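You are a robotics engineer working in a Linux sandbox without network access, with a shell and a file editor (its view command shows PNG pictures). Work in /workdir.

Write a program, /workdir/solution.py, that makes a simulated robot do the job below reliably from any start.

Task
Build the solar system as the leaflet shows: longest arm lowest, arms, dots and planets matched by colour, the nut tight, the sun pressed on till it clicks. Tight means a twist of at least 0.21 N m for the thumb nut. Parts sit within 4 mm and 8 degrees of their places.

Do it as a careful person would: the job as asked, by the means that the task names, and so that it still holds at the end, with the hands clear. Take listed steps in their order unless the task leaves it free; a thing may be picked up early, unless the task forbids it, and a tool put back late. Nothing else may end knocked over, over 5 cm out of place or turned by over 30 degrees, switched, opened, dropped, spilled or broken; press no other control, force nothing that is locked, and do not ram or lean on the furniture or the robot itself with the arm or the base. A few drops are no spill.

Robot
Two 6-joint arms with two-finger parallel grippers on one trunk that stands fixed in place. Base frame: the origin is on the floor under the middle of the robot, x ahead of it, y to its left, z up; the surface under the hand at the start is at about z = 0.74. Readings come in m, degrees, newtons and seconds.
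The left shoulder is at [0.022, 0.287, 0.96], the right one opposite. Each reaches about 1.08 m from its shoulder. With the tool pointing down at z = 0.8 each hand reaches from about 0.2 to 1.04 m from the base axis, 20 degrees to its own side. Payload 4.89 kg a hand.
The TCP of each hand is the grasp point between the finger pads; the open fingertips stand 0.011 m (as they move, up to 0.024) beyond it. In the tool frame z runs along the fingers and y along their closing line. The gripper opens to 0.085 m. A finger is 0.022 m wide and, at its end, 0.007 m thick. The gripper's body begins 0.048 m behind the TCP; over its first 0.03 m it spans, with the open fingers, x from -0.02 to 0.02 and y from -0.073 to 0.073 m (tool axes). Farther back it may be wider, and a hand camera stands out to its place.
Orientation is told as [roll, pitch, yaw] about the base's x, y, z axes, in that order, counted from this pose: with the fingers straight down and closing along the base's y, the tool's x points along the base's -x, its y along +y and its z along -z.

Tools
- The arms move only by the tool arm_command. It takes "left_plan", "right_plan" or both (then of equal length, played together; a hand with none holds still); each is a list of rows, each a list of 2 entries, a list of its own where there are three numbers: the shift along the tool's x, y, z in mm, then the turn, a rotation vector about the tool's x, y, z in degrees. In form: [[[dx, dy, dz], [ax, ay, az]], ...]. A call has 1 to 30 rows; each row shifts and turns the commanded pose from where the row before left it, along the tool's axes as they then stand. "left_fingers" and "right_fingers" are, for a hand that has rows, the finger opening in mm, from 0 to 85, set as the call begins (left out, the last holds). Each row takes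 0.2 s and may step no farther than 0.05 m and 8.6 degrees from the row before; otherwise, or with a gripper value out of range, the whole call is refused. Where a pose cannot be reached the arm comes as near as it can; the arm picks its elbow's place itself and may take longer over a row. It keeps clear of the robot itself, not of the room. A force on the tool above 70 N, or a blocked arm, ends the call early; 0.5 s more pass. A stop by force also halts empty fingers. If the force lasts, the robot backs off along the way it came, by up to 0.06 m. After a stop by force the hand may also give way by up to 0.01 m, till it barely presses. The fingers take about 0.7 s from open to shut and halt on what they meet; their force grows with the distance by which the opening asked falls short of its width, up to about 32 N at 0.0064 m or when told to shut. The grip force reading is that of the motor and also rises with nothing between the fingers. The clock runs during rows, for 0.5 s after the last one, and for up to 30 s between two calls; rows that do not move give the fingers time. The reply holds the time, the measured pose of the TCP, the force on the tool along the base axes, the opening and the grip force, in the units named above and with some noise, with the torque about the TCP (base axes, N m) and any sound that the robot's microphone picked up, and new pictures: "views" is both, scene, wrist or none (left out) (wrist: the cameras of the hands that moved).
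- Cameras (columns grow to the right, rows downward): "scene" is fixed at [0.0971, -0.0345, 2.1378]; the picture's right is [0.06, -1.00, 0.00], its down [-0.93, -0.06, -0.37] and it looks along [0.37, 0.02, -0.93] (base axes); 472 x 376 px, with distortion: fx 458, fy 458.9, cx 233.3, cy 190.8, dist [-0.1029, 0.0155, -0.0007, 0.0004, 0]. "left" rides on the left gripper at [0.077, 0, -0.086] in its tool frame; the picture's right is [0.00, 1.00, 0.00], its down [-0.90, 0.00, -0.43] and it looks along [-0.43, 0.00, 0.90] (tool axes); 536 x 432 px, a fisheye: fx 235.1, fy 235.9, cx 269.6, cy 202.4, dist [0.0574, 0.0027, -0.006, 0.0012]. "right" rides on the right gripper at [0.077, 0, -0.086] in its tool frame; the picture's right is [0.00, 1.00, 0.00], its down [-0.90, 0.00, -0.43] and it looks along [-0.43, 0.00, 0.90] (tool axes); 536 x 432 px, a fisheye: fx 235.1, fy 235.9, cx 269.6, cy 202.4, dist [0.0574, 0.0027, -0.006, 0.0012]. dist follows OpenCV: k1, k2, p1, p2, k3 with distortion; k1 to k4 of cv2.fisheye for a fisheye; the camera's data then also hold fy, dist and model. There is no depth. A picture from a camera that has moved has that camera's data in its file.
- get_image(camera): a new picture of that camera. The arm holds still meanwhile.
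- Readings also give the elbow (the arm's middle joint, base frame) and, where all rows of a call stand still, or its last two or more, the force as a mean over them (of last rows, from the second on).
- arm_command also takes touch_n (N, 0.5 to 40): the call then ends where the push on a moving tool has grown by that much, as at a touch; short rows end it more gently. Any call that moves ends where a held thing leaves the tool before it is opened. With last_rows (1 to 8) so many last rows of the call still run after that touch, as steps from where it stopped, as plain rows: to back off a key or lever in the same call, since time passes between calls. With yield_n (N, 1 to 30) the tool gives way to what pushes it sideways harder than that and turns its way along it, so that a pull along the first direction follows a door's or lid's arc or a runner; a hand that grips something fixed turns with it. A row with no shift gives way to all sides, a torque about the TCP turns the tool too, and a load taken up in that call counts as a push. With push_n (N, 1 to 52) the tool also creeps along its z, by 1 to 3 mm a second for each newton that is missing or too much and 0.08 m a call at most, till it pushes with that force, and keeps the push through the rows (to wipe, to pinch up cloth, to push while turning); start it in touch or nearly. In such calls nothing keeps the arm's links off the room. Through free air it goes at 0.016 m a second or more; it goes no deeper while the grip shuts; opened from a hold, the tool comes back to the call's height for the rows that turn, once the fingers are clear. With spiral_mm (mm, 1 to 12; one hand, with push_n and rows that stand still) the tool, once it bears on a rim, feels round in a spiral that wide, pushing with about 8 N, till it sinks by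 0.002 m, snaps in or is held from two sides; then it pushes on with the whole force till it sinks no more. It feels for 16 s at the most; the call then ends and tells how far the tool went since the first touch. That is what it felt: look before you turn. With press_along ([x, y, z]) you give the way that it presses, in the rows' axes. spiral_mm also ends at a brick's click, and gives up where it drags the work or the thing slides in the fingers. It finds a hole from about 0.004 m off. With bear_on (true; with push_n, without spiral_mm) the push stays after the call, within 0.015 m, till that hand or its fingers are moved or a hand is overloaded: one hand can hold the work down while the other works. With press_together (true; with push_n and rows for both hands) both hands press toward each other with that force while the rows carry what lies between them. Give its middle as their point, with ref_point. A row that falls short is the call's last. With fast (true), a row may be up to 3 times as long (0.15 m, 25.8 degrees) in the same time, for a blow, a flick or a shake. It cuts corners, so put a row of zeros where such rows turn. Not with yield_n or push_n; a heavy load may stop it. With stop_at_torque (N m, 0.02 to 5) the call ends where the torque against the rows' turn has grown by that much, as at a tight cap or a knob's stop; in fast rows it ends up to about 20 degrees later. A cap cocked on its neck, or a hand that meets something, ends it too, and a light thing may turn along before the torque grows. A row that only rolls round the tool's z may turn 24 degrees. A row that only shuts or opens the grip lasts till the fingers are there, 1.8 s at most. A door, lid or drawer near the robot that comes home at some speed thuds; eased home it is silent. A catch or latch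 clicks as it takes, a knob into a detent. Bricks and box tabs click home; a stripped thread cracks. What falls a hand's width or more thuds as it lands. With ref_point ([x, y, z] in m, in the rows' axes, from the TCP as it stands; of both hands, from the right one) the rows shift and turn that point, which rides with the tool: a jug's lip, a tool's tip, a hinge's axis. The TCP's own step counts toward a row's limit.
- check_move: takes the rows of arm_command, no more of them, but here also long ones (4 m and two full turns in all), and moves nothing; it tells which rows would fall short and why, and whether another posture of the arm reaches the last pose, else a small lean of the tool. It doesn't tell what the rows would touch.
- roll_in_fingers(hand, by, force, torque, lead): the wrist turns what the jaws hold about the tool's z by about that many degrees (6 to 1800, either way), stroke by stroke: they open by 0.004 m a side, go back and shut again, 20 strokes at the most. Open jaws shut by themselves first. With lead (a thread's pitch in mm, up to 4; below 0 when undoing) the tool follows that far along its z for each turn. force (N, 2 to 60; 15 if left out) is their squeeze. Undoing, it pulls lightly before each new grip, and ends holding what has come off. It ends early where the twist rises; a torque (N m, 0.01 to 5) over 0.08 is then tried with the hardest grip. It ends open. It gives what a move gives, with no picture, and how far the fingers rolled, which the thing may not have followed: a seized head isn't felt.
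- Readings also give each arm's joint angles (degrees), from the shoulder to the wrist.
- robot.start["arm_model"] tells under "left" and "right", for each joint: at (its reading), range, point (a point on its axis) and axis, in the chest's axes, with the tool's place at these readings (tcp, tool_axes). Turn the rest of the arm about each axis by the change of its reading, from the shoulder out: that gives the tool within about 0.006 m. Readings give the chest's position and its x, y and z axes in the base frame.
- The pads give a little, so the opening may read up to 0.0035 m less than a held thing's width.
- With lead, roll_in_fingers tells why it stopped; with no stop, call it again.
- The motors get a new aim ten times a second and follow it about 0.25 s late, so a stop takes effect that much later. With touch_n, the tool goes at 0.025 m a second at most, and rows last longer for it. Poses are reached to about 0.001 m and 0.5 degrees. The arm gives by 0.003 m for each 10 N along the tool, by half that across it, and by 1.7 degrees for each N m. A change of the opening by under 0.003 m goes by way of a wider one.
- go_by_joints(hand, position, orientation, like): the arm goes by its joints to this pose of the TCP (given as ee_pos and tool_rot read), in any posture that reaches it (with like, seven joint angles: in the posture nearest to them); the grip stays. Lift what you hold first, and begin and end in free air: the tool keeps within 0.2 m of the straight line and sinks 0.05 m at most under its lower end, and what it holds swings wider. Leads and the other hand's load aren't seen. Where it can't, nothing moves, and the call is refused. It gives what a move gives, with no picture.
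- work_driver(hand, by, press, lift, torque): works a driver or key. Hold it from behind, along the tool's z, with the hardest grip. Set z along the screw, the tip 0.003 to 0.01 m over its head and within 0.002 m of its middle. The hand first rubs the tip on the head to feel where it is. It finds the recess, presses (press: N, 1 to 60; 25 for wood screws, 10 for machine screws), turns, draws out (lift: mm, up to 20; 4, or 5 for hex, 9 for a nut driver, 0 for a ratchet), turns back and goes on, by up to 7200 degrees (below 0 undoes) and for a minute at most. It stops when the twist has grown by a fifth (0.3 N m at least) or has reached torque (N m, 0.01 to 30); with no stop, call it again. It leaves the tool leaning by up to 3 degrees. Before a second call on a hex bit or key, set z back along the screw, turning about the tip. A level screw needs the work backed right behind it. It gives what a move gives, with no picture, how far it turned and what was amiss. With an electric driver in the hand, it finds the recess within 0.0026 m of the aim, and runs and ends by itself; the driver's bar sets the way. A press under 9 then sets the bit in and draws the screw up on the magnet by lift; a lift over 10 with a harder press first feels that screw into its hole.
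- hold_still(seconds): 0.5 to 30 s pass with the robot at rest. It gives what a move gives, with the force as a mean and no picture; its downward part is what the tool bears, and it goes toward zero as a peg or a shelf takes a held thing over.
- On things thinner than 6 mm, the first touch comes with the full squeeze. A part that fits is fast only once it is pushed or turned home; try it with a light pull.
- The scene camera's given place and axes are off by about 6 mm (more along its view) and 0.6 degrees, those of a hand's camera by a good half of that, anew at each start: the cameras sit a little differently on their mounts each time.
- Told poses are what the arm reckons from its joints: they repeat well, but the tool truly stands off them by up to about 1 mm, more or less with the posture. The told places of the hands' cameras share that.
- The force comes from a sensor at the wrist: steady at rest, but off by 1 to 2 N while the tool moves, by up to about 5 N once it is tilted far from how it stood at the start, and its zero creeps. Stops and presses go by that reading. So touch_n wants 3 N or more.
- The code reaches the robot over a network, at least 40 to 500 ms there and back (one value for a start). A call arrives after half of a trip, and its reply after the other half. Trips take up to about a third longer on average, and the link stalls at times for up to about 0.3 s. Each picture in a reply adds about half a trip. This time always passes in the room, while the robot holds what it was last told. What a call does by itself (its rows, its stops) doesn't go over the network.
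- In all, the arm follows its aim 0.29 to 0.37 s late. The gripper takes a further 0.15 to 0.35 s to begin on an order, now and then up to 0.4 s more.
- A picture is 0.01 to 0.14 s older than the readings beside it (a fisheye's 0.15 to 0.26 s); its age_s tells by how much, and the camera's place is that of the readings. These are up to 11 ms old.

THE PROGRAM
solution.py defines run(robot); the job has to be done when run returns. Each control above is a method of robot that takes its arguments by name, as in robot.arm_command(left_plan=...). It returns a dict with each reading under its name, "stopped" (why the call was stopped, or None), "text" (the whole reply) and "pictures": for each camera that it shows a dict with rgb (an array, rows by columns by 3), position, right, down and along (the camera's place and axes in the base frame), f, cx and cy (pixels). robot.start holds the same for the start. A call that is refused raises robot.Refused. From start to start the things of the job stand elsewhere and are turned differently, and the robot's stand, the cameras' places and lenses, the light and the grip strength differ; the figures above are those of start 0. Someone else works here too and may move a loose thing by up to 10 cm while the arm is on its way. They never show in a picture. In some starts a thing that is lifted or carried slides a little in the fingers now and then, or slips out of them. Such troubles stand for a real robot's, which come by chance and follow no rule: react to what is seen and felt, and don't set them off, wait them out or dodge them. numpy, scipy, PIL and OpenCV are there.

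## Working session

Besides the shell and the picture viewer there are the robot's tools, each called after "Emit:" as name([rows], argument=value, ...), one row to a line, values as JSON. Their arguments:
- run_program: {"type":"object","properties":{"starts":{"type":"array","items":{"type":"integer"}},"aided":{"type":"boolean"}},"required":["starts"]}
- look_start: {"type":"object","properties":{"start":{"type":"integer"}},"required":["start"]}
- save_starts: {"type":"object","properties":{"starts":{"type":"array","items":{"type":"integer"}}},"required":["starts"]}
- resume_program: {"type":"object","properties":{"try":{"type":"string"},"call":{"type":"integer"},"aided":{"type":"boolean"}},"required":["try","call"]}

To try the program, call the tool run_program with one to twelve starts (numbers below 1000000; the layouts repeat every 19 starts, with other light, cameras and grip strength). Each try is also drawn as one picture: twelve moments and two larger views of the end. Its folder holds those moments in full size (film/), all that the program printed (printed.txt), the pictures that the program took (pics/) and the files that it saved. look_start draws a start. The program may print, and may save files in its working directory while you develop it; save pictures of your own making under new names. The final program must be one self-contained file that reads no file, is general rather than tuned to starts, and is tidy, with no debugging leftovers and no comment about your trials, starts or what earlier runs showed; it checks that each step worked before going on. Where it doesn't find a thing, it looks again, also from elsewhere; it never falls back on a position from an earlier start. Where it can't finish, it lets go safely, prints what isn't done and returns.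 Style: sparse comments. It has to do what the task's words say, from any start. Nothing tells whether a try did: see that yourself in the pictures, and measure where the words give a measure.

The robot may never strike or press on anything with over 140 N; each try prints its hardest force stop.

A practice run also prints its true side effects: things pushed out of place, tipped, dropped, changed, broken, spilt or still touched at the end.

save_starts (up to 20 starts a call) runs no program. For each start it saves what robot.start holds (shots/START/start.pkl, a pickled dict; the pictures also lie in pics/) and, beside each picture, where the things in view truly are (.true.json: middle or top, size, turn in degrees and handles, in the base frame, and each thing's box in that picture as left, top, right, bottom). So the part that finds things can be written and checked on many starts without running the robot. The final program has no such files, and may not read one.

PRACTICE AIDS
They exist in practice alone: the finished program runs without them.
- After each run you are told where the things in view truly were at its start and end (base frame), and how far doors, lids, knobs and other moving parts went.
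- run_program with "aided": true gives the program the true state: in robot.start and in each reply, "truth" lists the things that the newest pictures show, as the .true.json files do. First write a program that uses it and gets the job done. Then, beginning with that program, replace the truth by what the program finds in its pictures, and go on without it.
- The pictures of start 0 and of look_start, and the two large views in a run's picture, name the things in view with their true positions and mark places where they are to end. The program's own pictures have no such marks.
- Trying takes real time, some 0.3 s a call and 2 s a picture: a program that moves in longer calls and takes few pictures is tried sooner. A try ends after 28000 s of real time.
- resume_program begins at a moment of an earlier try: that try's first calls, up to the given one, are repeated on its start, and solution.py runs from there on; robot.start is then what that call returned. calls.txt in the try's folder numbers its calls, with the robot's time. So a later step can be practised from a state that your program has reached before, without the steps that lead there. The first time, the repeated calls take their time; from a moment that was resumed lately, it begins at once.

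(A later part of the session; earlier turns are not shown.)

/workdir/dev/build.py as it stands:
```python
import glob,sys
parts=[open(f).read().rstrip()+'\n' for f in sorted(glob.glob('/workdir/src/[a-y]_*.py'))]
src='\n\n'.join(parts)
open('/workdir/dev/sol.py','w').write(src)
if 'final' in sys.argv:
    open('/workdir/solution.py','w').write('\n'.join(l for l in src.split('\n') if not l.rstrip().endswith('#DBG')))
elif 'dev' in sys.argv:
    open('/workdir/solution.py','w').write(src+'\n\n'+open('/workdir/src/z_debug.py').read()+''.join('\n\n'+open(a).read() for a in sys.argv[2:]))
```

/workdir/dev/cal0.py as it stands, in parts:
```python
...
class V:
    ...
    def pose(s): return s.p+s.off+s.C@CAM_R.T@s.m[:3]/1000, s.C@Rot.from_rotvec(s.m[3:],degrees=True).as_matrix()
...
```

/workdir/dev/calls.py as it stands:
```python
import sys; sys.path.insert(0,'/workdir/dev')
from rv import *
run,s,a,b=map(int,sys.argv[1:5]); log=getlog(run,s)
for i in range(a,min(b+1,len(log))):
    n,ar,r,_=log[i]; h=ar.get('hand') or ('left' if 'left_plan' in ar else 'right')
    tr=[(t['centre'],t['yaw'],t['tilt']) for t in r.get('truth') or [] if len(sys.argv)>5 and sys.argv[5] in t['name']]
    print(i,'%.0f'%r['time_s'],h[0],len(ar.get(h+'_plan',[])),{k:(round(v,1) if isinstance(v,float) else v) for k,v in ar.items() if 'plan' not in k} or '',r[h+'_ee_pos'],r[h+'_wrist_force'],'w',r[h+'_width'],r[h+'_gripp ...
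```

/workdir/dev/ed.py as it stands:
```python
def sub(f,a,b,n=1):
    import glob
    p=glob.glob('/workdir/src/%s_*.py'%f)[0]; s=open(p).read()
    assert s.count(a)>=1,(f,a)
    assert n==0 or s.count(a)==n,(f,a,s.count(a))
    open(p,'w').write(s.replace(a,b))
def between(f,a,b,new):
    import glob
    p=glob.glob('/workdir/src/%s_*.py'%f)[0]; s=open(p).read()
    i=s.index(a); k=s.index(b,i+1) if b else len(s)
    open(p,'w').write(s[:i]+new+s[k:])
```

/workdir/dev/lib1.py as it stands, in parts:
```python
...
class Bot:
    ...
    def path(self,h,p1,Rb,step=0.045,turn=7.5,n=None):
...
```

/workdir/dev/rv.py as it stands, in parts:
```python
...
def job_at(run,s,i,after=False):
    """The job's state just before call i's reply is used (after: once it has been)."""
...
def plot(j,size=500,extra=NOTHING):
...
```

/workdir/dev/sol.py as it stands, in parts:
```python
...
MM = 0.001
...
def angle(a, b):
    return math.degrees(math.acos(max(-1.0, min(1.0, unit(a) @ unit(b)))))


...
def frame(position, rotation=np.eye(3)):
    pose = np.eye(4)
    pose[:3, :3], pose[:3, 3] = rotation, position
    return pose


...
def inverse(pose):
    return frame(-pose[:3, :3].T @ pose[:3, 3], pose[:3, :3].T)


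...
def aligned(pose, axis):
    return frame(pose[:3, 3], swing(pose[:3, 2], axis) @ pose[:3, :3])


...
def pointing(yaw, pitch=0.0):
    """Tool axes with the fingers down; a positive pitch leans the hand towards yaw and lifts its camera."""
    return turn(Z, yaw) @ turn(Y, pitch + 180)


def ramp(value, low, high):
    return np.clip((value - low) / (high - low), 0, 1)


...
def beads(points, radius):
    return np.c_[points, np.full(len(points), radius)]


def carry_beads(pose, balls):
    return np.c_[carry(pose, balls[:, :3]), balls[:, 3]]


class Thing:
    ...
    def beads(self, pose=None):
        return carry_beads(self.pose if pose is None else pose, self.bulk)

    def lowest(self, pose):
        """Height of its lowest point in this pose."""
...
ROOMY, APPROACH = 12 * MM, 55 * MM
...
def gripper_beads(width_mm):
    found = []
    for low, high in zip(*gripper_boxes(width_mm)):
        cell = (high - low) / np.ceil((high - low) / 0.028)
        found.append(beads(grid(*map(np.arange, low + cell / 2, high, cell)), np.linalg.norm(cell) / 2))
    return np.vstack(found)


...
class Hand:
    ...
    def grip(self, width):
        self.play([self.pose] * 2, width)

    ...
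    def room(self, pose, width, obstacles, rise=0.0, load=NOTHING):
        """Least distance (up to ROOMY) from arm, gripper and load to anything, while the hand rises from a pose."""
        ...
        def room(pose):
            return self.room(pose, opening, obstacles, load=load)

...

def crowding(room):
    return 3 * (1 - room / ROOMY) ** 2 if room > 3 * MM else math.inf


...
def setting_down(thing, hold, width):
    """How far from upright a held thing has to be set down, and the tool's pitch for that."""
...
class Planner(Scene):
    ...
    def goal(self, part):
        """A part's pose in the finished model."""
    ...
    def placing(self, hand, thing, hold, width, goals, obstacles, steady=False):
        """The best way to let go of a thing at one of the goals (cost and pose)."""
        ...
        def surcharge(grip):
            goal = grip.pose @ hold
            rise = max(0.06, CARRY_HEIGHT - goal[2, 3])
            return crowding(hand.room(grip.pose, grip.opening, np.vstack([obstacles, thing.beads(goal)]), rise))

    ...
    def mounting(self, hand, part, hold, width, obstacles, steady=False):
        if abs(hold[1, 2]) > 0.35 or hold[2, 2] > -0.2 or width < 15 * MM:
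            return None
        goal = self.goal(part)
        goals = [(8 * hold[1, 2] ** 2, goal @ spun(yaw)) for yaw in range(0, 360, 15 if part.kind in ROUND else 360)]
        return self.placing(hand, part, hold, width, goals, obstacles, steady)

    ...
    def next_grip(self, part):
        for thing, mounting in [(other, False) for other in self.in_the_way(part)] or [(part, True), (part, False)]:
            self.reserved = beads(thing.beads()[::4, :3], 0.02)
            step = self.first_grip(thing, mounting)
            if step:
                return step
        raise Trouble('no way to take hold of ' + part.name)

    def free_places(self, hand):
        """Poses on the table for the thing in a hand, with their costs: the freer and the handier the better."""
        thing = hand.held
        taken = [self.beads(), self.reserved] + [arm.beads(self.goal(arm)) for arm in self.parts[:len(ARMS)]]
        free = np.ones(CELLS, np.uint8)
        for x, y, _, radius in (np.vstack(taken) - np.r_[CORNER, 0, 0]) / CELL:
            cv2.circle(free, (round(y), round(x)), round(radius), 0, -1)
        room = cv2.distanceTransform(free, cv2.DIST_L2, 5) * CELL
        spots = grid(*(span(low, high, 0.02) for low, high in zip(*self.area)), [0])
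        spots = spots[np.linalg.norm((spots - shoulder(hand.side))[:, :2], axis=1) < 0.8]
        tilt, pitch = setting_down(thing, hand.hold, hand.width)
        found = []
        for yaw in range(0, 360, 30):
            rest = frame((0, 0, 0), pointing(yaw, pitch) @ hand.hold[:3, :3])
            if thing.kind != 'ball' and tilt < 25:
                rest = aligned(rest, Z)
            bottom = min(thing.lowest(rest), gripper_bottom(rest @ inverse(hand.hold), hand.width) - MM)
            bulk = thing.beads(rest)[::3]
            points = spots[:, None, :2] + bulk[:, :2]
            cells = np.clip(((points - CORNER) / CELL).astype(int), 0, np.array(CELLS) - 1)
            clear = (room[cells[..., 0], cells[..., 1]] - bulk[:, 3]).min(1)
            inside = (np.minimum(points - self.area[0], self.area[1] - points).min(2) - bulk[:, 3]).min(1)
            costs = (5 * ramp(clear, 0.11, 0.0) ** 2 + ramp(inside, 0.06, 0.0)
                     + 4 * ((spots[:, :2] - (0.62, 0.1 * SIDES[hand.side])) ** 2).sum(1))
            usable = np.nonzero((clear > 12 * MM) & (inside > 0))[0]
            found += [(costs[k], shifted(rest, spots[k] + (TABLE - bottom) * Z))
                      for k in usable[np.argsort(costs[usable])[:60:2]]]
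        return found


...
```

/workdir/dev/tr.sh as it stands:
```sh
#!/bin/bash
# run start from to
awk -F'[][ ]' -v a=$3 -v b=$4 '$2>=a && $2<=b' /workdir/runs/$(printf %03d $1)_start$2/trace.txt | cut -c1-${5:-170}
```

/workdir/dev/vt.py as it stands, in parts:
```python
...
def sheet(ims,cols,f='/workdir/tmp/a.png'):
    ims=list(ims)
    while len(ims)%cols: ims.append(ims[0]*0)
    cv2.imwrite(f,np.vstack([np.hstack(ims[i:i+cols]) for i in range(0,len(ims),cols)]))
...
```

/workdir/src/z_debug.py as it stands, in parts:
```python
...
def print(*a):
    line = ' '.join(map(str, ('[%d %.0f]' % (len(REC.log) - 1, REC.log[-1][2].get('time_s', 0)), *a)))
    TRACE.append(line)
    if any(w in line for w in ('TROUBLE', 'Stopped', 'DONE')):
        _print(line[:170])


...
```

```bash
cd /workdir && cat > tmp/t3.py <<'E'
import sys; sys.path.insert(0,'dev')
from rv import *
np.set_printoptions(suppress=True,precision=3)
ims=[]
for s,i in ((115,187),):
    j=job_at(14,s,i,True)
    h=[h for h in j.hands if h.held][0]
    f=j.free_places(h); print(len(f))
    print(j.placing(h,h.held,h.hold,h.width,f,j.beads()))
    print(j.mounting(h,h.held,h.hold,h.width,j.beads()))
    g=j.goal(h.held); p=g@inverse(h.hold)
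    for t in j.things.values():
        if t is not h.held and t.pose is not None:
            r=h.room(p,h.width+7*MM,t.beads(),0.17)
            if r<ROOMY: print(t.name,r)
    ims.append(plot(j,700,np.vstack([carry_beads(p,gripper_beads(37)),h.held.beads(g)])))
    j=job_at(14,s,173,True); print(j.next_grip(j.things['teal arm'])[:2]); ims.append(plot(j,700,j.reserved))
sheet(ims,2)
E
python3 tmp/t3.py; bash dev/tr.sh 14 115 0 160 | grep -v hold | grep -v slide | tail -32
```

```text
188
None
None
(<sol.Thing object at 0x7f13164efbd0>, True)
[40 87] right 13 misfit 0.17 [-0.75 -1.06 -0.62]
[55 126] left 13 misfit 0.11 [-0.03  1.71 -2.32]
[60 162] pick purple arm left mount cost 2.2 tilt 45 share 0.81 
[66 177] TROUBLE (made) dropping purple arm [ 0.51 -0.01  0.97]
[68 181] TROUBLE purple arm slipped out of the fingers
[96 236] on model? purple arm 0.7 [ -0.68  -2.48 112.29]
[101 255] pick purple arm left mount cost 2.3 tilt 23 share 0.87 
[112 276] mount purple arm cost 2.0 tilt 45
[116 296]  down 0 left 1.5 [ 1.2 -1.1  1.3] [ 0.24 -0.09] [0.38 0.09 0.21]
[119 301]  seated purple arm 0.90 [-0.1   0.6   0.19] [-0.09  0.02  0.31]
[123 316] pick teal arm left mount cost 1.5 tilt 45 share 0.81 
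[129 329] TROUBLE (made) dropping teal arm [0.42 0.15 0.99]
[131 333] TROUBLE teal arm slipped out of the fingers
[156 383] on model? teal arm 0.11 [ -1.58  -1.71 -34.01]
[160 409] pick blue arm right aside cost 0.3 tilt 25 share 0.76 
```

View /workdir/tmp/a.png

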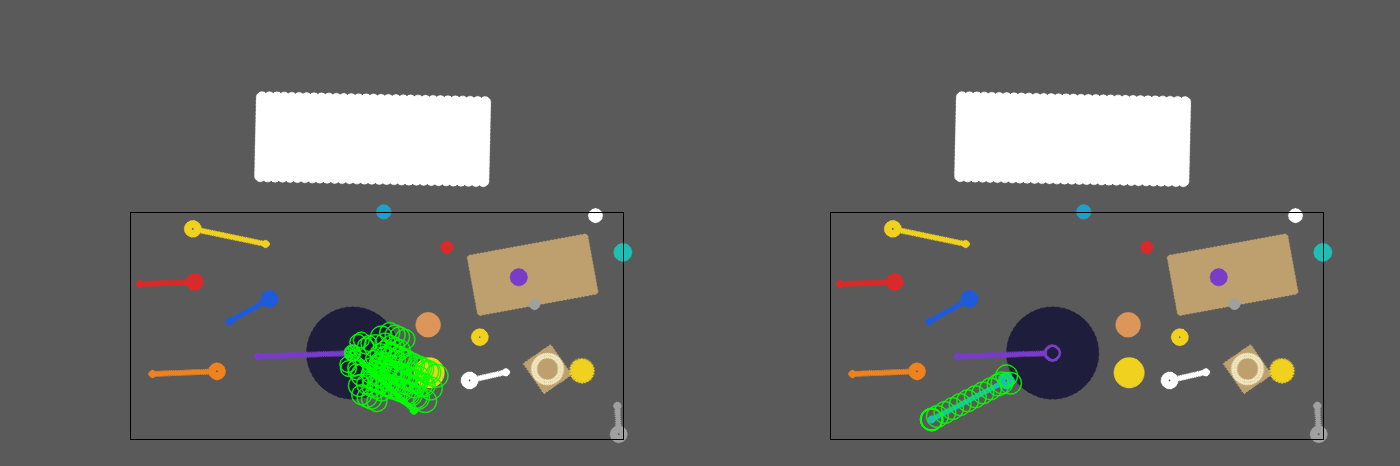

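```bash
cd /workdir && cat > tmp/e.py <<'E'
import sys; sys.path.insert(0,'dev')
from ed import *
sub('f','''def crowding(room):
    return 3 * (1 - room / ROOMY) ** 2 if room > 3 * MM else math.inf''','''def crowding(room, least=3 * MM):
    return 3 * (1 - room / ROOMY) ** 2 if room > least else math.inf''')
sub('f','''            return crowding(hand.room(grip.pose, grip.opening, np.vstack([obstacles, thing.beads(goal)]), rise))''',
'''            room = hand.room(grip.pose, grip.opening, np.vstack([obstacles, thing.beads(goal)]), rise)
            return crowding(room, MM) if hand.held is thing else crowding(room)''')
sub('f','''        for yaw in range(0, 360, 30):
            rest = frame((0, 0, 0), pointing(yaw, pitch) @ hand.hold[:3, :3])
            if thing.kind != 'ball' and tilt < 25:
                rest = aligned(rest, Z)
''','''        rests = [(min(tilt, 25) / 4, frame((0, 0, 0), pointing(yaw, pitch) @ hand.hold[:3, :3]))
                 for yaw in range(0, 360, 30)]
        if thing.kind != 'ball' and 1 < tilt < 25:
            rests += [(0.0, aligned(rest, Z)) for _, rest in rests]
        found = []
        for cost, rest in rests:
''')
sub('f','''        tilt, pitch = setting_down(thing, hand.hold, hand.width)
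        found = []
''','''        tilt, pitch = setting_down(thing, hand.hold, hand.width)
''')
sub('f','costs = (5 * ramp(clear','costs = (cost + 5 * ramp(clear')
E
python3 tmp/e.py && python3 dev/build.py && cat > tmp/t3.py <<'E'
import sys; sys.path.insert(0,'dev')
from rv import *
np.set_printoptions(suppress=True,precision=3)
for s,i in ((115,187),(123,334)):
    j=job_at(14,s,i,True)
    h=[h for h in j.hands if h.held][0]
    f=j.free_places(h); print(len(f))
    p=j.placing(h,h.held,h.hold,h.width,f,j.beads()); print(p and (p.cost,angle((p.pose@h.hold)[:3,2],Z),h.held.lowest(p.pose@h.hold)))
    p=j.mounting(h,h.held,h.hold,h.width,j.beads()); print(p and p.cost)
E
python3 tmp/t3.py;  bash dev/tr.sh 14 117 440 640 | grep -v hold | grep -v slide | head -50
```

```text
188
(np.float64(4.976400609397757), 0.0001587238459460339, np.float64(0.74))
2.9284494240230172
720
(np.float64(7.957481899592053), 15.249696725678822, np.float64(0.7399999999999999))
None
[440 1132] mount blue arm cost 0.9 tilt 35
[443 1145]  down 0 left 0.2 [2.6 2.4 2.6] [1.1  0.48] [ 0.07 -0.04 -0.11]
[446 1150]  seated blue arm 0.82 [ 0.6  -0.23 -0.03] [ 0.03 -0.12  0.53]
[450 1160] pick white arm right mount cost 1.4 tilt 25 share 0.87 
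[456 1173] TROUBLE (made) dropping white arm [ 0.61 -0.27  0.98]
[458 1177] TROUBLE white arm slipped out of the fingers
[484 1230] on model? white arm 0.28 [-7.2  -2.31 29.02]
[510 1291] on model? white arm 0.24 [-10.63   1.15  31.88]
[519 1331] moved white arm 0.4089354529121868 (np.float64(0.0), 0.0)
[519 1331] on model? white arm 0.09 [  0.   0. -94.]
[519 1331] TROUBLE white arm is not in sight
[547 1389] on model? white arm 0.25 [-9.18 -5.56 39.42]
[552 1414] pick white arm left aside cost 8.1 tilt 40 share 0.51 SLANT
[555 1423] TROUBLE the fingers shut to 0 mm on white arm
[583 1477] on model? white arm 0.25 [  1.49   0.19 -94.  ]
[587 1497] pick white arm right aside cost 7.4 tilt -4 share 0.85 
[595 1515] aside white arm [ 0.55 -0.31  0.77] cost 2.3 tilt 90
[603 1539] pick white arm right aside cost 1.3 tilt 45 share 0.91 
[611 1558] aside white arm [ 0.69 -0.18  0.78] cost 4.3 tilt 0
[617 1573] gone [('mercury', np.float64(0.0), np.float64(0.143))]
[619 1579] pick white arm right mount cost 1.4 tilt 25 share 0.81 
[627 1600] aside white arm [ 0.61 -0.33  0.77] cost 1.7 tilt 0
[631 1611] TROUBLE SKIP white arm too many tries
[631 1611] Stopped: too many tries. Not done: white arm, grey arm, nut, mars, earth, venus, mercury, neptune, uranus, saturn, jupiter, ring, sun.
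```

```bash
cd /workdir && python3 dev/rv.py 14 4 1.2 300 117:519:white_arm 117:549:white_arm 117:552:white_arm 117:587:white_arm 117:611 117:617:mercury 117:619:mercury 117:627; python3 - <<'E'
import sys; sys.path.insert(0,'/workdir/dev')
from rv import *
np.set_printoptions(suppress=True,precision=3)
for i in (440,500,516,548,553,586,600,615,618,620,628):
    j=job_at(14,117,i,True); print(i,[(n,None if j.things[n].pose is None else j.things[n].position) for n in ('mercury','white arm')])
E
python3 dev/calls.py 14 117 548 556 'white arm' | cut -c1-200
```

```text
440 [('mercury', array([ 0.789, -0.058,  0.747])), ('white arm', array([ 0.615, -0.27 ,  0.74 ]))]
500 [('mercury', array([ 0.79 , -0.059,  0.747])), ('white arm', array([ 0.488, -0.078,  0.761]))]
516 [('mercury', array([ 0.789, -0.058,  0.748])), ('white arm', array([0.949, 0.005, 0.771]))]
548 [('mercury', array([ 0.789, -0.058,  0.748])), ('white arm', array([0.949, 0.064, 0.76 ]))]
553 [('mercury', array([ 0.789, -0.058,  0.748])), ('white arm', array([0.947, 0.064, 0.772]))]
586 [('mercury', array([ 0.789, -0.058,  0.747])), ('white arm', array([ 0.494, -0.083,  0.78 ]))]
600 [('mercury', array([ 0.789, -0.058,  0.747])), ('white arm', array([ 0.55 , -0.276,  0.755]))]
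615 [('mercury', array([ 0.789, -0.058,  0.747])), ('white arm', array([ 0.703, -0.116,  0.74 ]))]
618 [('mercury', array([ 0.648, -0.051,  0.767])), ('white arm', array([ 0.704, -0.116,  0.74 ]))]
620 [('mercury', array([ 0.651, -0.049,  0.761])), ('white arm', array([ 0.705, -0.116,  0.74 ]))]
628 [('mercury', array([ 0.651, -0.049,  0.761])), ('white arm', array([ 0.705, -0.116,  0.74 ]))]
548 1403 r 12  [0.4199, -0.5002, 1.0815] [1.7, 0.1, 0.4] w 0.0847 0.0  
549 1407 l 19 {'left_fingers': 85.0} [0.8995, 0.0799, 0.9186] [0.8, 0.1, 0.9] w 0.0851 0.0  
550 1408 l 1 {'views': 'wrist'} [0.8995, 0.08, 0.9185] [1.0, 0.1, 1.4] w 0.0851 0.0  
551 1412 l 7 {'left_fingers': 24.0} [0.9113, 0.0871, 0.8254] [1.8, -1.4, 0.6] w 0.0241 0.2  
552 1414 l 1 {'views': 'wrist'} [0.9113, 0.0871, 0.8255] [1.3, -1.7, 0.7] w 0.0241 0.0  
553 1417 l 3 {'left_fingers': 24.0} [0.9187, 0.0834, 0.8233] [2.0, -0.9, 0.4] w 0.0241 0.0  
554 1421 l 16 {'touch_n': 5} [0.9421, 0.0665, 0.7883] [1.3, -0.8, 0.9] w 0.0241 0.0  
555 1423 l 2 {'left_fingers': 0.0} [0.9421, 0.0665, 0.7882] [1.2, -0.5, 0.8] w 0.0 35.3  
556 1425 l 2 {'left_fingers': 5.0} [0.9421, 0.0665, 0.7882] [1.0, -0.7, 1.1] w 0.0059 0.1  
```

View /workdir/tmp/a.png

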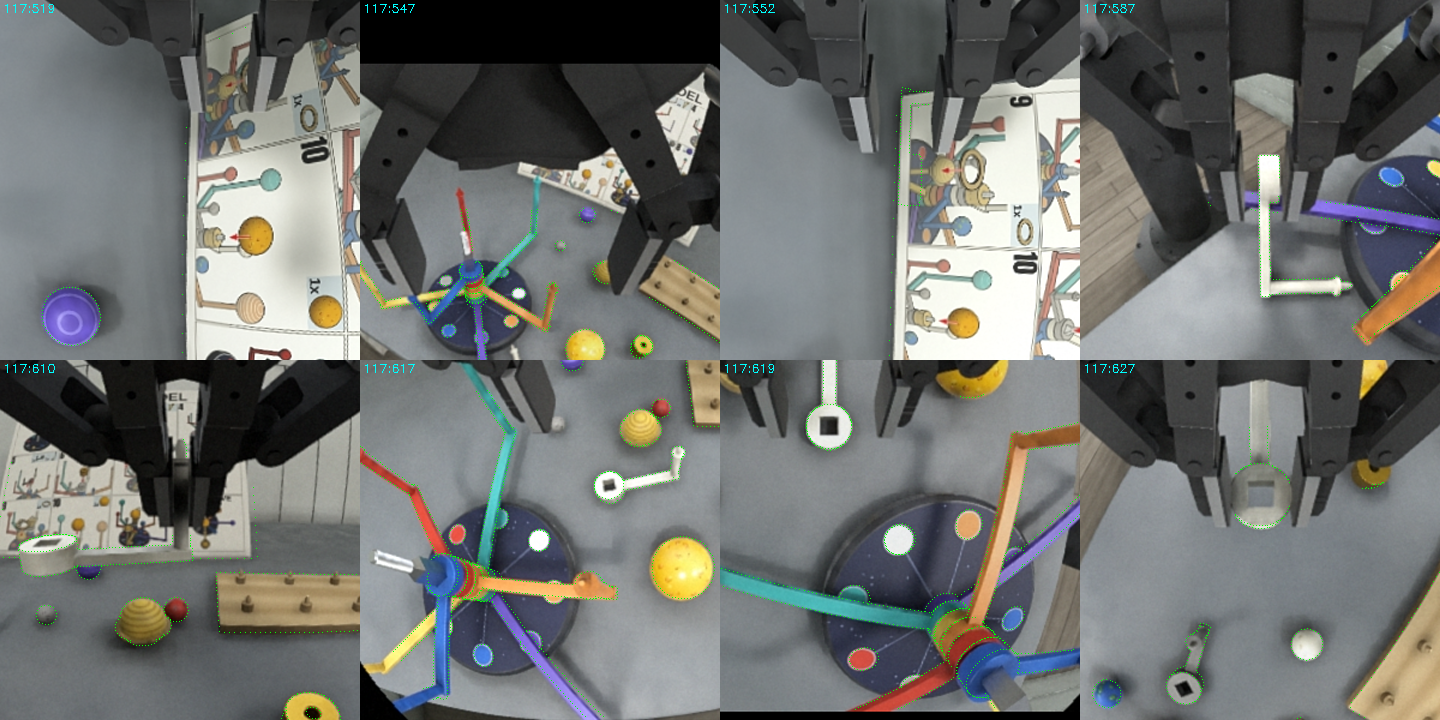

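```bash
cd /workdir && cat src/c_finding.py; sed -n 1,400p src/b_vision.py
```

```text
# ---------------------------------------------------------------- finding things

CELL, CORNER, CELLS = 2.5 * MM, np.array([0.31, -0.64]), (336, 512)


def best_views(views, point, count):
    showing = [view for view in views if view.shows(point)]
    return sorted(showing, key=lambda view: np.linalg.norm(view.eye - point))[:count]


def mosaic(views, images, height):
    """The views' images laid on a level plane as seen from above; nearer cameras count more."""
    xs, ys = ((np.arange(0, count, 4) + 1.5) * CELL + low for count, low in zip(CELLS, CORNER))
    coarse = np.stack(np.meshgrid(xs, ys, [height], indexing='ij'), -1)[:, :, 0]
    total, weights = 0.0, 1e-3
    for view, image in zip(views, images):
        pixels = cv2.resize(view.project(coarse).astype(np.float32), CELLS[::-1])
        weight = cv2.resize(((coarse - view.eye) ** 2).sum(2).astype(np.float32) ** -3, CELLS[::-1])
        weight = (weight * cv2.remap(view.clear, pixels, None, cv2.INTER_NEAREST)).T
        total, weights = total + weight * cv2.remap(image, pixels, None, cv2.INTER_LINEAR).T, weights + weight
    return np.ascontiguousarray((total / weights).T)


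def peaks(scores, count):
    """The cells with the highest scores, no two of them close together."""
    rows, columns = np.nonzero(scores >= cv2.dilate(scores, np.ones((9, 9), np.uint8)))
    order = np.argsort(-scores[rows, columns])[:count]
    return list(zip(rows[order], columns[order]))


def stencil(footprint):
    """A filter for the mean over a footprint less the mean over a band round it."""
    half = int((np.abs(footprint[:, :2]).max(1) + footprint[:, 3]).max() / CELL) + 5
    masks = np.zeros((3, 2 * half + 1, 2 * half + 1), np.uint8)
    for mask, extra in zip(masks, (-0.5, 0.3, 2.3)):
        for x, y, _, radius in footprint / CELL:
            cv2.circle(mask, (int((y + half) * 8), int((x + half) * 8)), int((radius + extra) * 8), 1, -1, shift=3)
    band = masks[2] > masks[1]
    return (masks[0] / masks[0].sum() - band / band.sum()).astype(np.float32)


def roundness(image, radius):
    """How well the edges of a mosaic follow a circle round each cell."""
    dx, dy = np.gradient(image[..., :3], axis=(0, 1))
    power = (dx * dx + dy * dy).sum(2) + 0.004
    x, y = np.mgrid[-14:15, -14:15] * CELL
    band, phase = np.exp(-((np.hypot(x, y) - radius) / CELL) ** 2), 2 * np.arctan2(y, x)
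    return (cv2.filter2D((dx * dx - dy * dy).sum(2) / power, -1, band * np.cos(phase) / band.sum())
            + cv2.filter2D(2 * (dx * dy).sum(2) / power, -1, band * np.sin(phase) / band.sum()))


def resting_turns(thing, fallen):
    """The ways in which a thing may lie."""
    tipped = {'arm': (90, -90, 62, -62, 32, -32), 'nut': (85, 180)}.get(thing.kind, ()) if fallen else ()
    return [turn(X, degrees) for degrees in (0, *tipped)]


def guesses(thing, views, fallen):
    """Rough poses where the pictures show the thing's colour in the shape of its footprint, with their scores."""
    images = [likeness(colours_of(view), thing.colour, strict=True) for view in views]
    found = []
    for rest in resting_turns(thing, fallen):
        height = -thing.lowest(frame((0, 0, 0), rest)) + (15 * MM if thing.kind == 'ring' else 0)
        bulk = thing.beads(frame(height * Z, rest))
        bottoms = bulk[:, 2] - bulk[:, 3]
        footprint = bulk[bottoms < bottoms.min() + (7 if rest[2, 2] > 0.5 else 20) * MM]
        level = TABLE + footprint[:, 2].mean() + 3 * MM
        size = (np.linalg.norm(footprint[:, :2], axis=1) + footprint[:, 3]).max()
        image, bonus = mosaic(views, images, level), 0
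        if thing.kind in ROUND and abs(rest[2, 2]) > 0.5:
            inside = ramp(cv2.filter2D(image, -1, np.maximum(stencil(footprint), 0)), 0, 0.5)
            image, bonus = 0.6 * image, 0.5 * inside * roundness(mosaic(views, map(colours_of, views), level), size)
            sectors = [[0]]
        else:
            middles = {'leaflet': (0,), 'board': (0, 90), 'stand': (0, 90)}.get(thing.kind, (0, 90, 180, 270))
            sectors = [middle + span(-45, 45, math.degrees(7 * MM / size)) for middle in middles]
        for yaws in sectors:
            scores = [cv2.filter2D(image, -1, stencil(carry_beads(spun(yaw), footprint))) + bonus for yaw in yaws]
            for cell in peaks(np.max(scores, axis=0), 6 if size > 0.08 else 20):
                score, yaw = max(zip((plane[cell] for plane in scores), yaws))
                found.append((frame(np.r_[CORNER + np.array(cell) * CELL, TABLE + height], turn(Z, yaw) @ rest), score))
    return sorted(found, key=lambda guess: -guess[1])


def settled(thing, pose):
    """The pose in which a thing comes to rest on the table."""
    if thing.kind != 'ball' and pose[2, 2] > 0.99:
        pose = aligned(pose, Z)
    return shifted(pose, (TABLE - thing.lowest(pose)) * Z)


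def locate(thing, pose, views, others, shift):
    """Fits a thing that lies within a few times this shift (mm) of a pose, in the ways in which it may be tipped."""
    position, lean = pose[:3, 3], 3 * shift * bool(thing.bodies or thing.rims)
    starts = [(pose, loose(shift, 2 * shift, lean, lean if thing.kind in ROUND else shift))]
    if thing.kind not in ROUND:
        upright = settled(thing, frame(position, turn(Z, bearing(pose[:, 0]))))
        if thing.kind != 'arm' or np.allclose(upright, pose, atol=MM):
            starts = []
        starts.insert(0, (upright, loose(shift, 0.1, 0, shift * (2 if thing.kind == 'stand' else 0.7))))
    elif thing.name == 'saturn' or thing.kind == 'nut' and thing.tumbled:
        leans = [(0, 0), (0, 180), *itertools.product(range(0, 360, 45), (40, 85) if thing.radius else (85,))]
        starts += [(frame(position, turn(heading(yaw), lean)), loose(shift, 2 * shift, 9, 9)) for yaw, lean in leans]
    fits = []
    for start, freedom in starts:
        pose, share = fit(thing, start, views, freedom, others, rough=True)
        if thing.lowest(pose) < TABLE - 3 * MM:
            pose, share = fit(thing, settled(thing, start), views, np.delete(freedom, 2, 0), others, rough=True)
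        fits.append((pose, share * (thing.lowest(pose) > TABLE - 4 * MM)))
    return max(fits, key=lambda found: found[1] + 0.03 * (found is fits[0]))


def likeliest(thing, tries, views, others, count=12):
    """Of the first guesses that leave room for the other things (spheres), the one that fits best, and its merit."""
    best = None, 0.0
    for pose, score in tries:
        if not count or best[1] > 0.6 + 0.3 * score:
            break
        middle = thing.beads(pose)[:, :3].mean(0)
        near = best_views(views, middle, 8 if thing.kind == 'leaflet' else 5)
        # A thing that lies on top of another is nearer to the camera than it was guessed to be.
        ray = near[0].eye - middle if near else Z
        lifted = (shifted(pose, lift * MM * ray / max(ray[2], 0.05)) for lift in (0, 10, 20))
        pose = next((p for p in lifted if gap(thing.beads(p), others) > -7 * MM), None)
        if pose is not None:
            count -= 1
            pose, share = locate(thing, pose, near, others, 3)
            merit = 0.7 * share + 0.3 * score
            if merit > best[1] and gap(thing.beads(pose), others) > -6 * MM:
                best = pose, merit
    return best


def find_hole(ball, centre, view):
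    """The direction from a ball's centre to its hole, or None if the hole does not face the camera."""
    brightness = colours_of(view)[..., :3].max(2)
    radius = (4.6 if ball.name == 'sun' else 3.3) * MM
    facing = swing(Z, view.eye - centre)
    rings = np.stack([circle(r, ball.foot, count=16) for r in (radius / 3, radius - 0.8 * MM, radius + 0.9 * MM)])

    def rings_at(spots):
        z = np.c_[spots, np.sqrt(1 - (spots ** 2).sum(1))]
        x = unit(np.cross(Y, z))
        points = centre + rings.reshape(-1, 3) @ np.stack([x, np.cross(z, x), z], 1) @ facing.T
        pixels = view.project(points).astype(np.float32)
        values = cv2.remap(brightness, pixels, None, cv2.INTER_LINEAR) * view.lookup(view.clear, pixels).min(1)[:, None]
        return z @ facing.T, *values.reshape(-1, 3, 16).transpose(1, 0, 2)

    step = 0.5 * MM / ball.foot
    spots = grid(span(-0.85, 0.85, step), span(-0.85, 0.85, step), [0])[:, :2]
    spots = spots[np.linalg.norm(spots, axis=1) < 0.85]
    _, middle, inner, outer = rings_at(spots)
    rim = np.percentile(outer, 25, axis=1)
    darkness = (rim - np.maximum(middle.mean(1), inner.mean(1))) / (rim + 0.08)
    fine = grid(span(-step, step, step / 5), span(-step, step, step / 5), [0])[:, :2]
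    directions, _, inner, outer = rings_at(spots[darkness.argmax()] + fine)
    find_hole.darkness = darkness.max()  #DBG
    return directions[np.argmax(outer.mean(1) - inner.mean(1))] if darkness.max() > 0.15 else None


def find_dots(base, views):
    """The pose of the base, up to eighths of a turn, from its circle of dots, and how well it fits."""
    image = mosaic(views, [np.minimum(colours_of(view)[..., :3].max(2), 1.1) for view in views], TABLE + BASE_TOP)
    x, y = np.mgrid[-33:34, -33:34] * CELL
    radius, phase = np.hypot(x, y), 8 * np.arctan2(y, x)
    band = np.abs(radius - DOT_CIRCLE) < 8 * MM
    real, imaginary, mean, square = (cv2.filter2D(image ** power, -1, band * wave / band.sum()) for power, wave in
                                     ((1, np.cos(phase)), (1, np.sin(phase)), (1, 1), (2, 1)))
    found = []
    for cell in peaks((real ** 2 + imaginary ** 2) / (square - mean ** 2 + 0.02), 8):
        yaw = bearing((real[cell], imaginary[cell])) / 8
        pose = frame(np.r_[CORNER + np.array(cell) * CELL, TABLE], turn(Z, yaw))
        found.append(fit(base, pose, best_views(views, pose[:3, 3], 4), loose(3, 3, 0, 3)))
    return max(found, key=lambda result: result[1])


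def dot_places(pose):
    return carry(pose, circle(DOT_CIRCLE, BASE_TOP, count=8))


def turned_to_colours(pose, views):
    """The pose of the base, turned by eighths until each dot has its colour."""
    spots = dot_places(pose)[:, None] + circle(7 * MM, 0, count=8)
    colours = np.concatenate([np.where(view.shows(spots)[..., None], view.lookup(colours_of(view), view.project(spots)),
                                       np.nan) for view in best_views(views, pose[:3, 3], 6)], axis=1)
    colours = np.nanmedian(np.concatenate([colours, np.full((8, 1, 4), 0.5)], axis=1), axis=1)
    match = sum(np.roll(likeness(colours, name), -DOTS[name] // 45) for name in ARMS if name in HUES)
    turned_to_colours.match = np.sort(match)[::-1][:2]  #DBG
    return pose @ spun(45 * match.argmax())


def calibrate(camera, base, views):
    """Finds where a camera sits on its tool from pictures of the base. Returns the base's pose and the misfit."""
    sightings = []
    for view in views:
        pose, share = find_dots(base, [view])
        if share > 0.4:
            eighths = round((bearing(base.pose[:, 0]) - bearing(pose[:, 0])) / 45)
            pose = pose @ spun(45 * eighths)
            pose, share = fit(base, pose, [view], loose(3, 5, 3, 3), base.beads(pose)[base.bulk[:, 2] > BASE_TOP])
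            shown = view.shows(dot_places(pose))
            if share > 0.7 and shown.sum() > 4:
                sightings.append((view, shown, view.project(dot_places(pose))[shown]))
    if len(sightings) < 5:
        return base.pose, math.inf

    def misses(change):
        camera.mount = nudged(CAMERA, change[:6])
        places = dot_places(nudged(base.pose, change[6:] @ loose(1, 0, 0, 1)))
        return np.concatenate([(view.project(places[shown]) - pixels).ravel() for view, shown, pixels in sightings]
                              + [change[:3] * 0.02, change[3:6] * 0.2])

    change = least_squares(misses, np.zeros(9), loss='soft_l1', f_scale=0.3).x
    return nudged(base.pose, change[6:] @ loose(1, 0, 0, 1)), misses(change).std()
# ---------------------------------------------------------------- pictures

CAMERA = frame((0.077, 0, -0.086), turn(Y, -25.5) @ turn(Z, 90))


class Camera:
    """What is learnt about a hand's camera: its place on the tool and its colour cast."""

    def __init__(self):
        self.mount = CAMERA
        self.casts = []


class View:
    """A picture of a hand camera, with the table's colour scaled to (1, 1, 1)."""

    def __init__(self, camera, picture, position, width):
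        self.camera, self.width = camera, width
        self.focus, self.centre = np.array([picture['f'], picture['fy']]), np.array([picture['cx'], picture['cy']])
        self.distortion = np.r_[np.asarray(picture['dist'])[::-1], 1]
        axes = Rotation.from_matrix(np.c_[picture['right'], picture['down'], picture['along']]).as_matrix()
        self.tool = frame(position, axes @ CAMERA[:3, :3].T)
        self.rgb = np.ascontiguousarray(picture['rgb'], np.uint8)
        self.clear = self._clear_pixels()
        self.held, self.load = None, NOTHING
        self.gain = (1 / self._table_colour()).astype(np.float32)

    @property
    def eye(self):
        return carry(self.tool, self.camera.mount[:3, 3])

    def project(self, points):
        pose = self.tool @ self.camera.mount
        local = (points - pose[:3, 3]) @ pose[:3, :3]
        off_axis = np.hypot(local[..., 0], local[..., 1]) + 1e-12
        theta = np.minimum(np.arctan2(off_axis, local[..., 2]), 1.6)
        scale = theta * np.polyval(self.distortion, theta ** 2) / off_axis
        return local[..., :2] * scale[..., None] * self.focus + self.centre

    def lookup(self, image, pixels):
        columns = np.clip(pixels[..., 0] + 0.5, 0, image.shape[1] - 1).astype(np.int32)
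        rows = np.clip(pixels[..., 1] + 0.5, 0, image.shape[0] - 1).astype(np.int32)
        return np.take(image.reshape(-1, *image.shape[2:]), rows * image.shape[1] + columns, axis=0)

    def shows(self, points):
        return self.lookup(self.clear, self.project(points)) > 0

    def _clear_pixels(self):
        """Pixels inside the lens's circle that the gripper does not cover."""
        clear = np.zeros(self.rgb.shape[:2], np.uint8)
        cv2.circle(clear, tuple(self.centre.astype(int)), int(self.focus[0] * 1.1), 1, -1)
        for low, high in list(zip(*gripper_boxes(round(self.width / MM))))[:11]:
            corners = self.project(carry(self.tool, grid(*np.linspace(low, high, 3).T)))
            cv2.fillConvexPoly(clear, cv2.convexHull(np.round(corners).astype(np.int32)), 0)
        return cv2.erode(clear, np.ones((5, 5), np.uint8), borderValue=0)

    def _table_colour(self):
        spots = grid(span(0.5, 0.86, 0.012), span(-0.54, 0.54, 0.012), [TABLE])
        steep = self.eye[2] - TABLE > 0.6 * np.linalg.norm(spots[:, :2] - self.eye[:2], axis=1)
        colours = self.lookup(self.rgb, self.project(spots[self.shows(spots) & steep])) + 1.0
        casts = self.camera.casts
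        if len(casts) < 4 and len(colours) > 500:
            casts.append(np.median(colours / colours.mean(1, keepdims=True), axis=0))
        cast = np.mean(casts, axis=0) if casts else np.ones(3)
        colours /= cast
        plain = colours[np.ptp(colours, axis=1) < 0.12 * colours.max(1)]
        return cast * (np.clip(np.median(plain), 60, 200) if len(plain) > 40 else 120)


@functools.lru_cache(maxsize=48)
def colours_of(view):
    """Red, green and blue as shares of the table's, and whether the pixel is overexposed."""
    glare = ramp(view.rgb[..., :2].min(2).astype(np.float32), 228, 248)
    return cv2.GaussianBlur(np.dstack([view.rgb * view.gain, glare]), (0, 0), 0.6)


def likeness(colours, name, strict=False):
    """How well colours match a named colour, from 0 to 1. If strict, they also have to differ from the table's."""
    rgb, glare = np.ascontiguousarray(colours[..., :3], np.float32), colours[..., 3]
    if name == 'any':
        return np.ones_like(glare)
    hue, saturation, value = np.moveaxis(cv2.cvtColor(rgb.reshape(1, -1, 3), cv2.COLOR_RGB2HSV).reshape(rgb.shape), -1, 0)
    if name in HUES:
        middle, tolerance, least = HUES['blue' if strict and name == 'earth' else name]
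        off = np.abs((hue - middle + 180) % 360 - 180)
        match = ramp(off, tolerance + 6, tolerance - 2) * ramp(saturation, least * 0.6, least) * ramp(value, 0.1, 0.2)
    else:
        match = ramp(saturation, 0.36, 0.26) * (ramp(value, 0.3, 0.7) if name == 'white' else ramp(value, 0.1, 0.35))
        # The table's grey is bluer than that of the parts.
        warm = ramp((rgb[..., 0] - rgb[..., 2]) / (value + 0.01), -0.03, 0.13)
        if not strict:
            match *= 0.7 + 0.3 * warm
        elif name == 'white':
            match *= ramp(value, 1.0, 1.5)
        else:
            match *= (0.7 * warm + 0.3 * ramp(value, 0.8, 1.3)) * ramp(value, 1.9, 1.5)
    return np.maximum(match, 0.8 * glare) if name in ('white', 'cream', 'wood', 'jupiter', 'yellow') else match


# ---------------------------------------------------------------- fitting outlines

def contours(thing, pose, eye):
    """The closed outline of each body as seen from the eye."""
    found = []
    for body in thing.bodies:
        points = carry(pose, body)
        local = (points - eye) @ swing(Z, unit(points - eye).mean(0))
        flat = (local[:, :2] / np.maximum(local[:, 2:], 0.01)).astype(np.float32)
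        found.append(points[cv2.convexHull(flat, clockwise=True, returnPoints=False)[:, 0]])
    if thing.radius:
        towards = eye - pose[:3, 3]
        depth = thing.radius * min(0.9, thing.radius / np.linalg.norm(towards))
        rim = circle(math.sqrt(thing.radius ** 2 - depth ** 2), depth, count=64)
        found.append(carry(frame(pose[:3, 3], swing(Z, towards)), rim))
    return found


def hidden(points, eye, blockers):
    """Which points lie behind one of the spheres."""
    rays, offsets = points - eye, blockers[:, :3] - eye
    lengths, ranges = np.linalg.norm(rays, axis=1), np.linalg.norm(offsets, axis=1)
    rays = rays / lengths[:, None]
    middle = unit(rays.mean(0))
    cone = np.arccos(np.clip((rays @ middle).min(), -1, 1)) + blockers[:, 3] / ranges * 1.2
    near = (offsets @ middle > ranges * np.cos(np.minimum(cone, 3))) & (ranges < lengths.max())
    along = rays @ offsets[near].T
    return ((ranges[near] ** 2 - along ** 2 < blockers[near, 3] ** 2) & (along < lengths[:, None] - 4 * MM)).any(1)


def edge_points(thing, pose, view, blockers):
    """Points on the visible edges of a thing, and their outward normals in the picture."""
    eye = view.eye
    outlines = contours(thing, pose, eye)
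    rims = [carry(pose, rim) for rim in thing.rims]
    rims = [rim for rim in rims if unit(eye - rim[0]) @ pose[:3, 2] > 0.2]
    cover = np.zeros_like(view.clear)
    points, normals, outer = [], [], []
    for index, loop in enumerate(outlines + rims):
        loop = np.vstack([loop, loop[:1]])
        length = np.r_[0, np.cumsum(np.linalg.norm(np.diff(view.project(loop), axis=0), axis=1))]
        count = int(np.clip(length[-1] / 2.5, 8, 120))
        at = (np.arange(count) + 0.5) * length[-1] / count + np.array([[0], [-0.6], [0.6]])
        spots = np.stack([np.interp(at % length[-1], length, column) for column in loop.T], -1)
        pixels = view.project(spots)
        points.append(spots[0])
        normals.append(unit(pixels[2] - pixels[1]) @ [[0, 1], [-1, 0]])
        outer.append(np.full(count, index < len(outlines)))
        if index < len(outlines) and np.linalg.norm(pixels[0] - view.centre, axis=1).min() < 1.2 * view.focus[0]:
            cv2.fillPoly(cover, [np.round(pixels[0] * 8).astype(np.int32)], 1, shift=3)
    if not points:
        return np.zeros((0, 3)), np.zeros((0, 2))
    points, normals, outer = np.vstack(points), np.vstack(normals), np.concatenate(outer)
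    pixels = view.project(points)
    keep = (view.lookup(view.clear, pixels) > 0) & ~(outer & (view.lookup(cover, pixels + 2 * normals) > 0))
    if thing.radius and thing.axis_known:
        keep &= (points - pose[:3, 3]) @ pose[:3, 2] > -thing.foot
    if thing is not view.held:
        blockers = np.vstack([blockers, view.load])
    if keep.any() and len(blockers):
        keep[keep] = ~hidden(points[keep], eye, blockers)
    return points[keep], normals[keep]


def pixel_motion(view, points, pose, freedom):
    """Where the points lie in the picture, and how they move for each row of freedom."""
    arms = points - pose[:3, 3]
    moves = freedom[:, None, :3] * MM + np.cross(np.radians(freedom[:, None, 3:]), arms)
    pixels = view.project(points)
    return pixels, (view.project(points + 0.01 * moves) - pixels) * 100


def contrast(a, b):
    channels = np.float32([1, 1, 1, 0])
    return np.abs(a - b) @ channels / ((a + b) @ channels + 0.6)


def find_edges(view, pixels, normals, colour, reach):
    """For each point, how far along its normal the best edge lies (pixels) and how good it is."""
    steps = np.arange(-reach - 2.5, reach + 2.6, 0.5)
    along = normals[:, ::-1] * [1, -1]
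    lines = pixels[:, None] + normals[:, None] * steps[:, None]
    profile = sum(cv2.remap(colours_of(view), (lines + side * along[:, None]).astype(np.float32), None,
                            cv2.INTER_LINEAR) for side in (-1, 0, 1)) / 3
    change = profile[:, 6:-2, :3] - profile[:, 2:-6, :3]
    # Shadows change only the brightness, so that counts less than the hue.
    slope = np.linalg.norm(change - 0.85 * change.mean(2, keepdims=True), axis=2)
    before, here, after = slope[:, :-2], slope[:, 1:-1], slope[:, 2:]
    strength = contrast(profile[:, 7:-3], profile[:, 3:-7]) ** 2
    quality = strength / (strength + 6e-4) * likeness(profile[:, :-10], colour) * ((here >= before) & (here > after))
    rows, best = np.arange(len(pixels)), (quality * np.exp(-0.5 * (steps[5:-5] / reach) ** 2)).argmax(1)
    before, here, after = before[rows, best], here[rows, best], after[rows, best]
    fraction = np.clip(0.5 * (after - before) / (2 * here - before - after + 1e-9), -0.5, 0.5)
    return steps[5:-5][best] + 0.5 * fraction, quality[rows, best]


def search(thing, pose, views, freedom, blockers):
    """The pose, within about twice the freedom, whose outline best follows colour changes."""
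    seen = []
    for view in views:
        points, normals = edge_points(thing, pose, view, blockers)
        if len(points) >= 6:
            every = slice(None, None, max(1, len(points) * len(views) // 160))
            image = colours_of(view)
            seen.append((view, image, normals[every], *pixel_motion(view, points[every], pose, freedom)))
    random = np.random.default_rng(0)
    best = np.zeros((1, len(freedom)))
    for spread, count in ((1.0, 900), (0.35, 400), (0.12, 200)):
        tries = np.vstack([best, best[random.integers(len(best), size=count)]
                           + spread * random.standard_normal((count, len(freedom)))])
        score = np.zeros(len(tries))
        for view, image, normals, pixels, motion in seen:
            moved = pixels + np.tensordot(tries, motion, 1)
            inside, outside = view.lookup(image, moved - 2 * normals), view.lookup(image, moved + 2 * normals)
            strength = contrast(inside, outside)
            score += (strength / (strength + 0.08) * likeness(inside, thing.colour)).sum(1)
        best = tries[np.argsort(-score * np.exp(-0.01 * (tries ** 2).sum(1)))[:8]]
    return nudged(pose, best[0] @ freedom)


def fit(thing, pose, views, freedom, blockers=NOTHING, rough=False):
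    """Fits a thing's edges to the pictures. Returns the pose and the share of the edges that are found there.

    Each row of freedom is a likely change of the pose, as for nudged.
    """
    if rough:
        pose = search(thing, pose, views, freedom, blockers)
    total, share = np.zeros(len(freedom) + 1), 0.0
    for reach in (4, 2.5, 1.5):
        slopes, offsets, qualities = [], [], []
        for view in views:
            points, normals = edge_points(thing, pose, view, blockers)
            if len(points) >= 6:
                pixels, motion = pixel_motion(view, points, pose, freedom)
                offset, quality = find_edges(view, pixels, normals, thing.colour, reach)
                # The last column lets blur make the whole outline look a little fatter or thinner.
                slopes.append(np.c_[(motion * normals).sum(2).T, np.full(len(points), 0.15)])
                offsets.append(offset)
                qualities.append(quality)
        if not slopes:
            return pose, 0.0
        slopes, offsets, qualities = np.vstack(slopes), np.concatenate(offsets), np.concatenate(qualities)
        total[-1], misses = 0, offsets
        for scale in np.geomspace(reach, 0.2 * reach, 6):
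            weighted = slopes.T * qualities ** 2 / (1 + (misses / scale) ** 2) ** 2 * 4
            step = np.linalg.solve(weighted @ slopes + np.eye(len(total)), weighted @ offsets - total)
            misses = offsets - slopes @ step
        total += step
        pose = nudged(pose, step[:-1] @ freedom)
        share = ramp(qualities, 0.15, 0.4) @ ramp(np.abs(misses), 1.3, 0.7) / max(len(misses), 12 * len(views) ** 0.5)
        fit.last = qualities, misses  #DBG
    return pose, share


def loose(shift, rise, lean=0.0, spin=0.0):
    """Freedom to move sideways and up (mm), and to lean and to spin (degrees)."""
    rows = np.diag([shift, shift, rise, lean, lean, spin]).astype(float)
    return rows[rows.any(1)]
```

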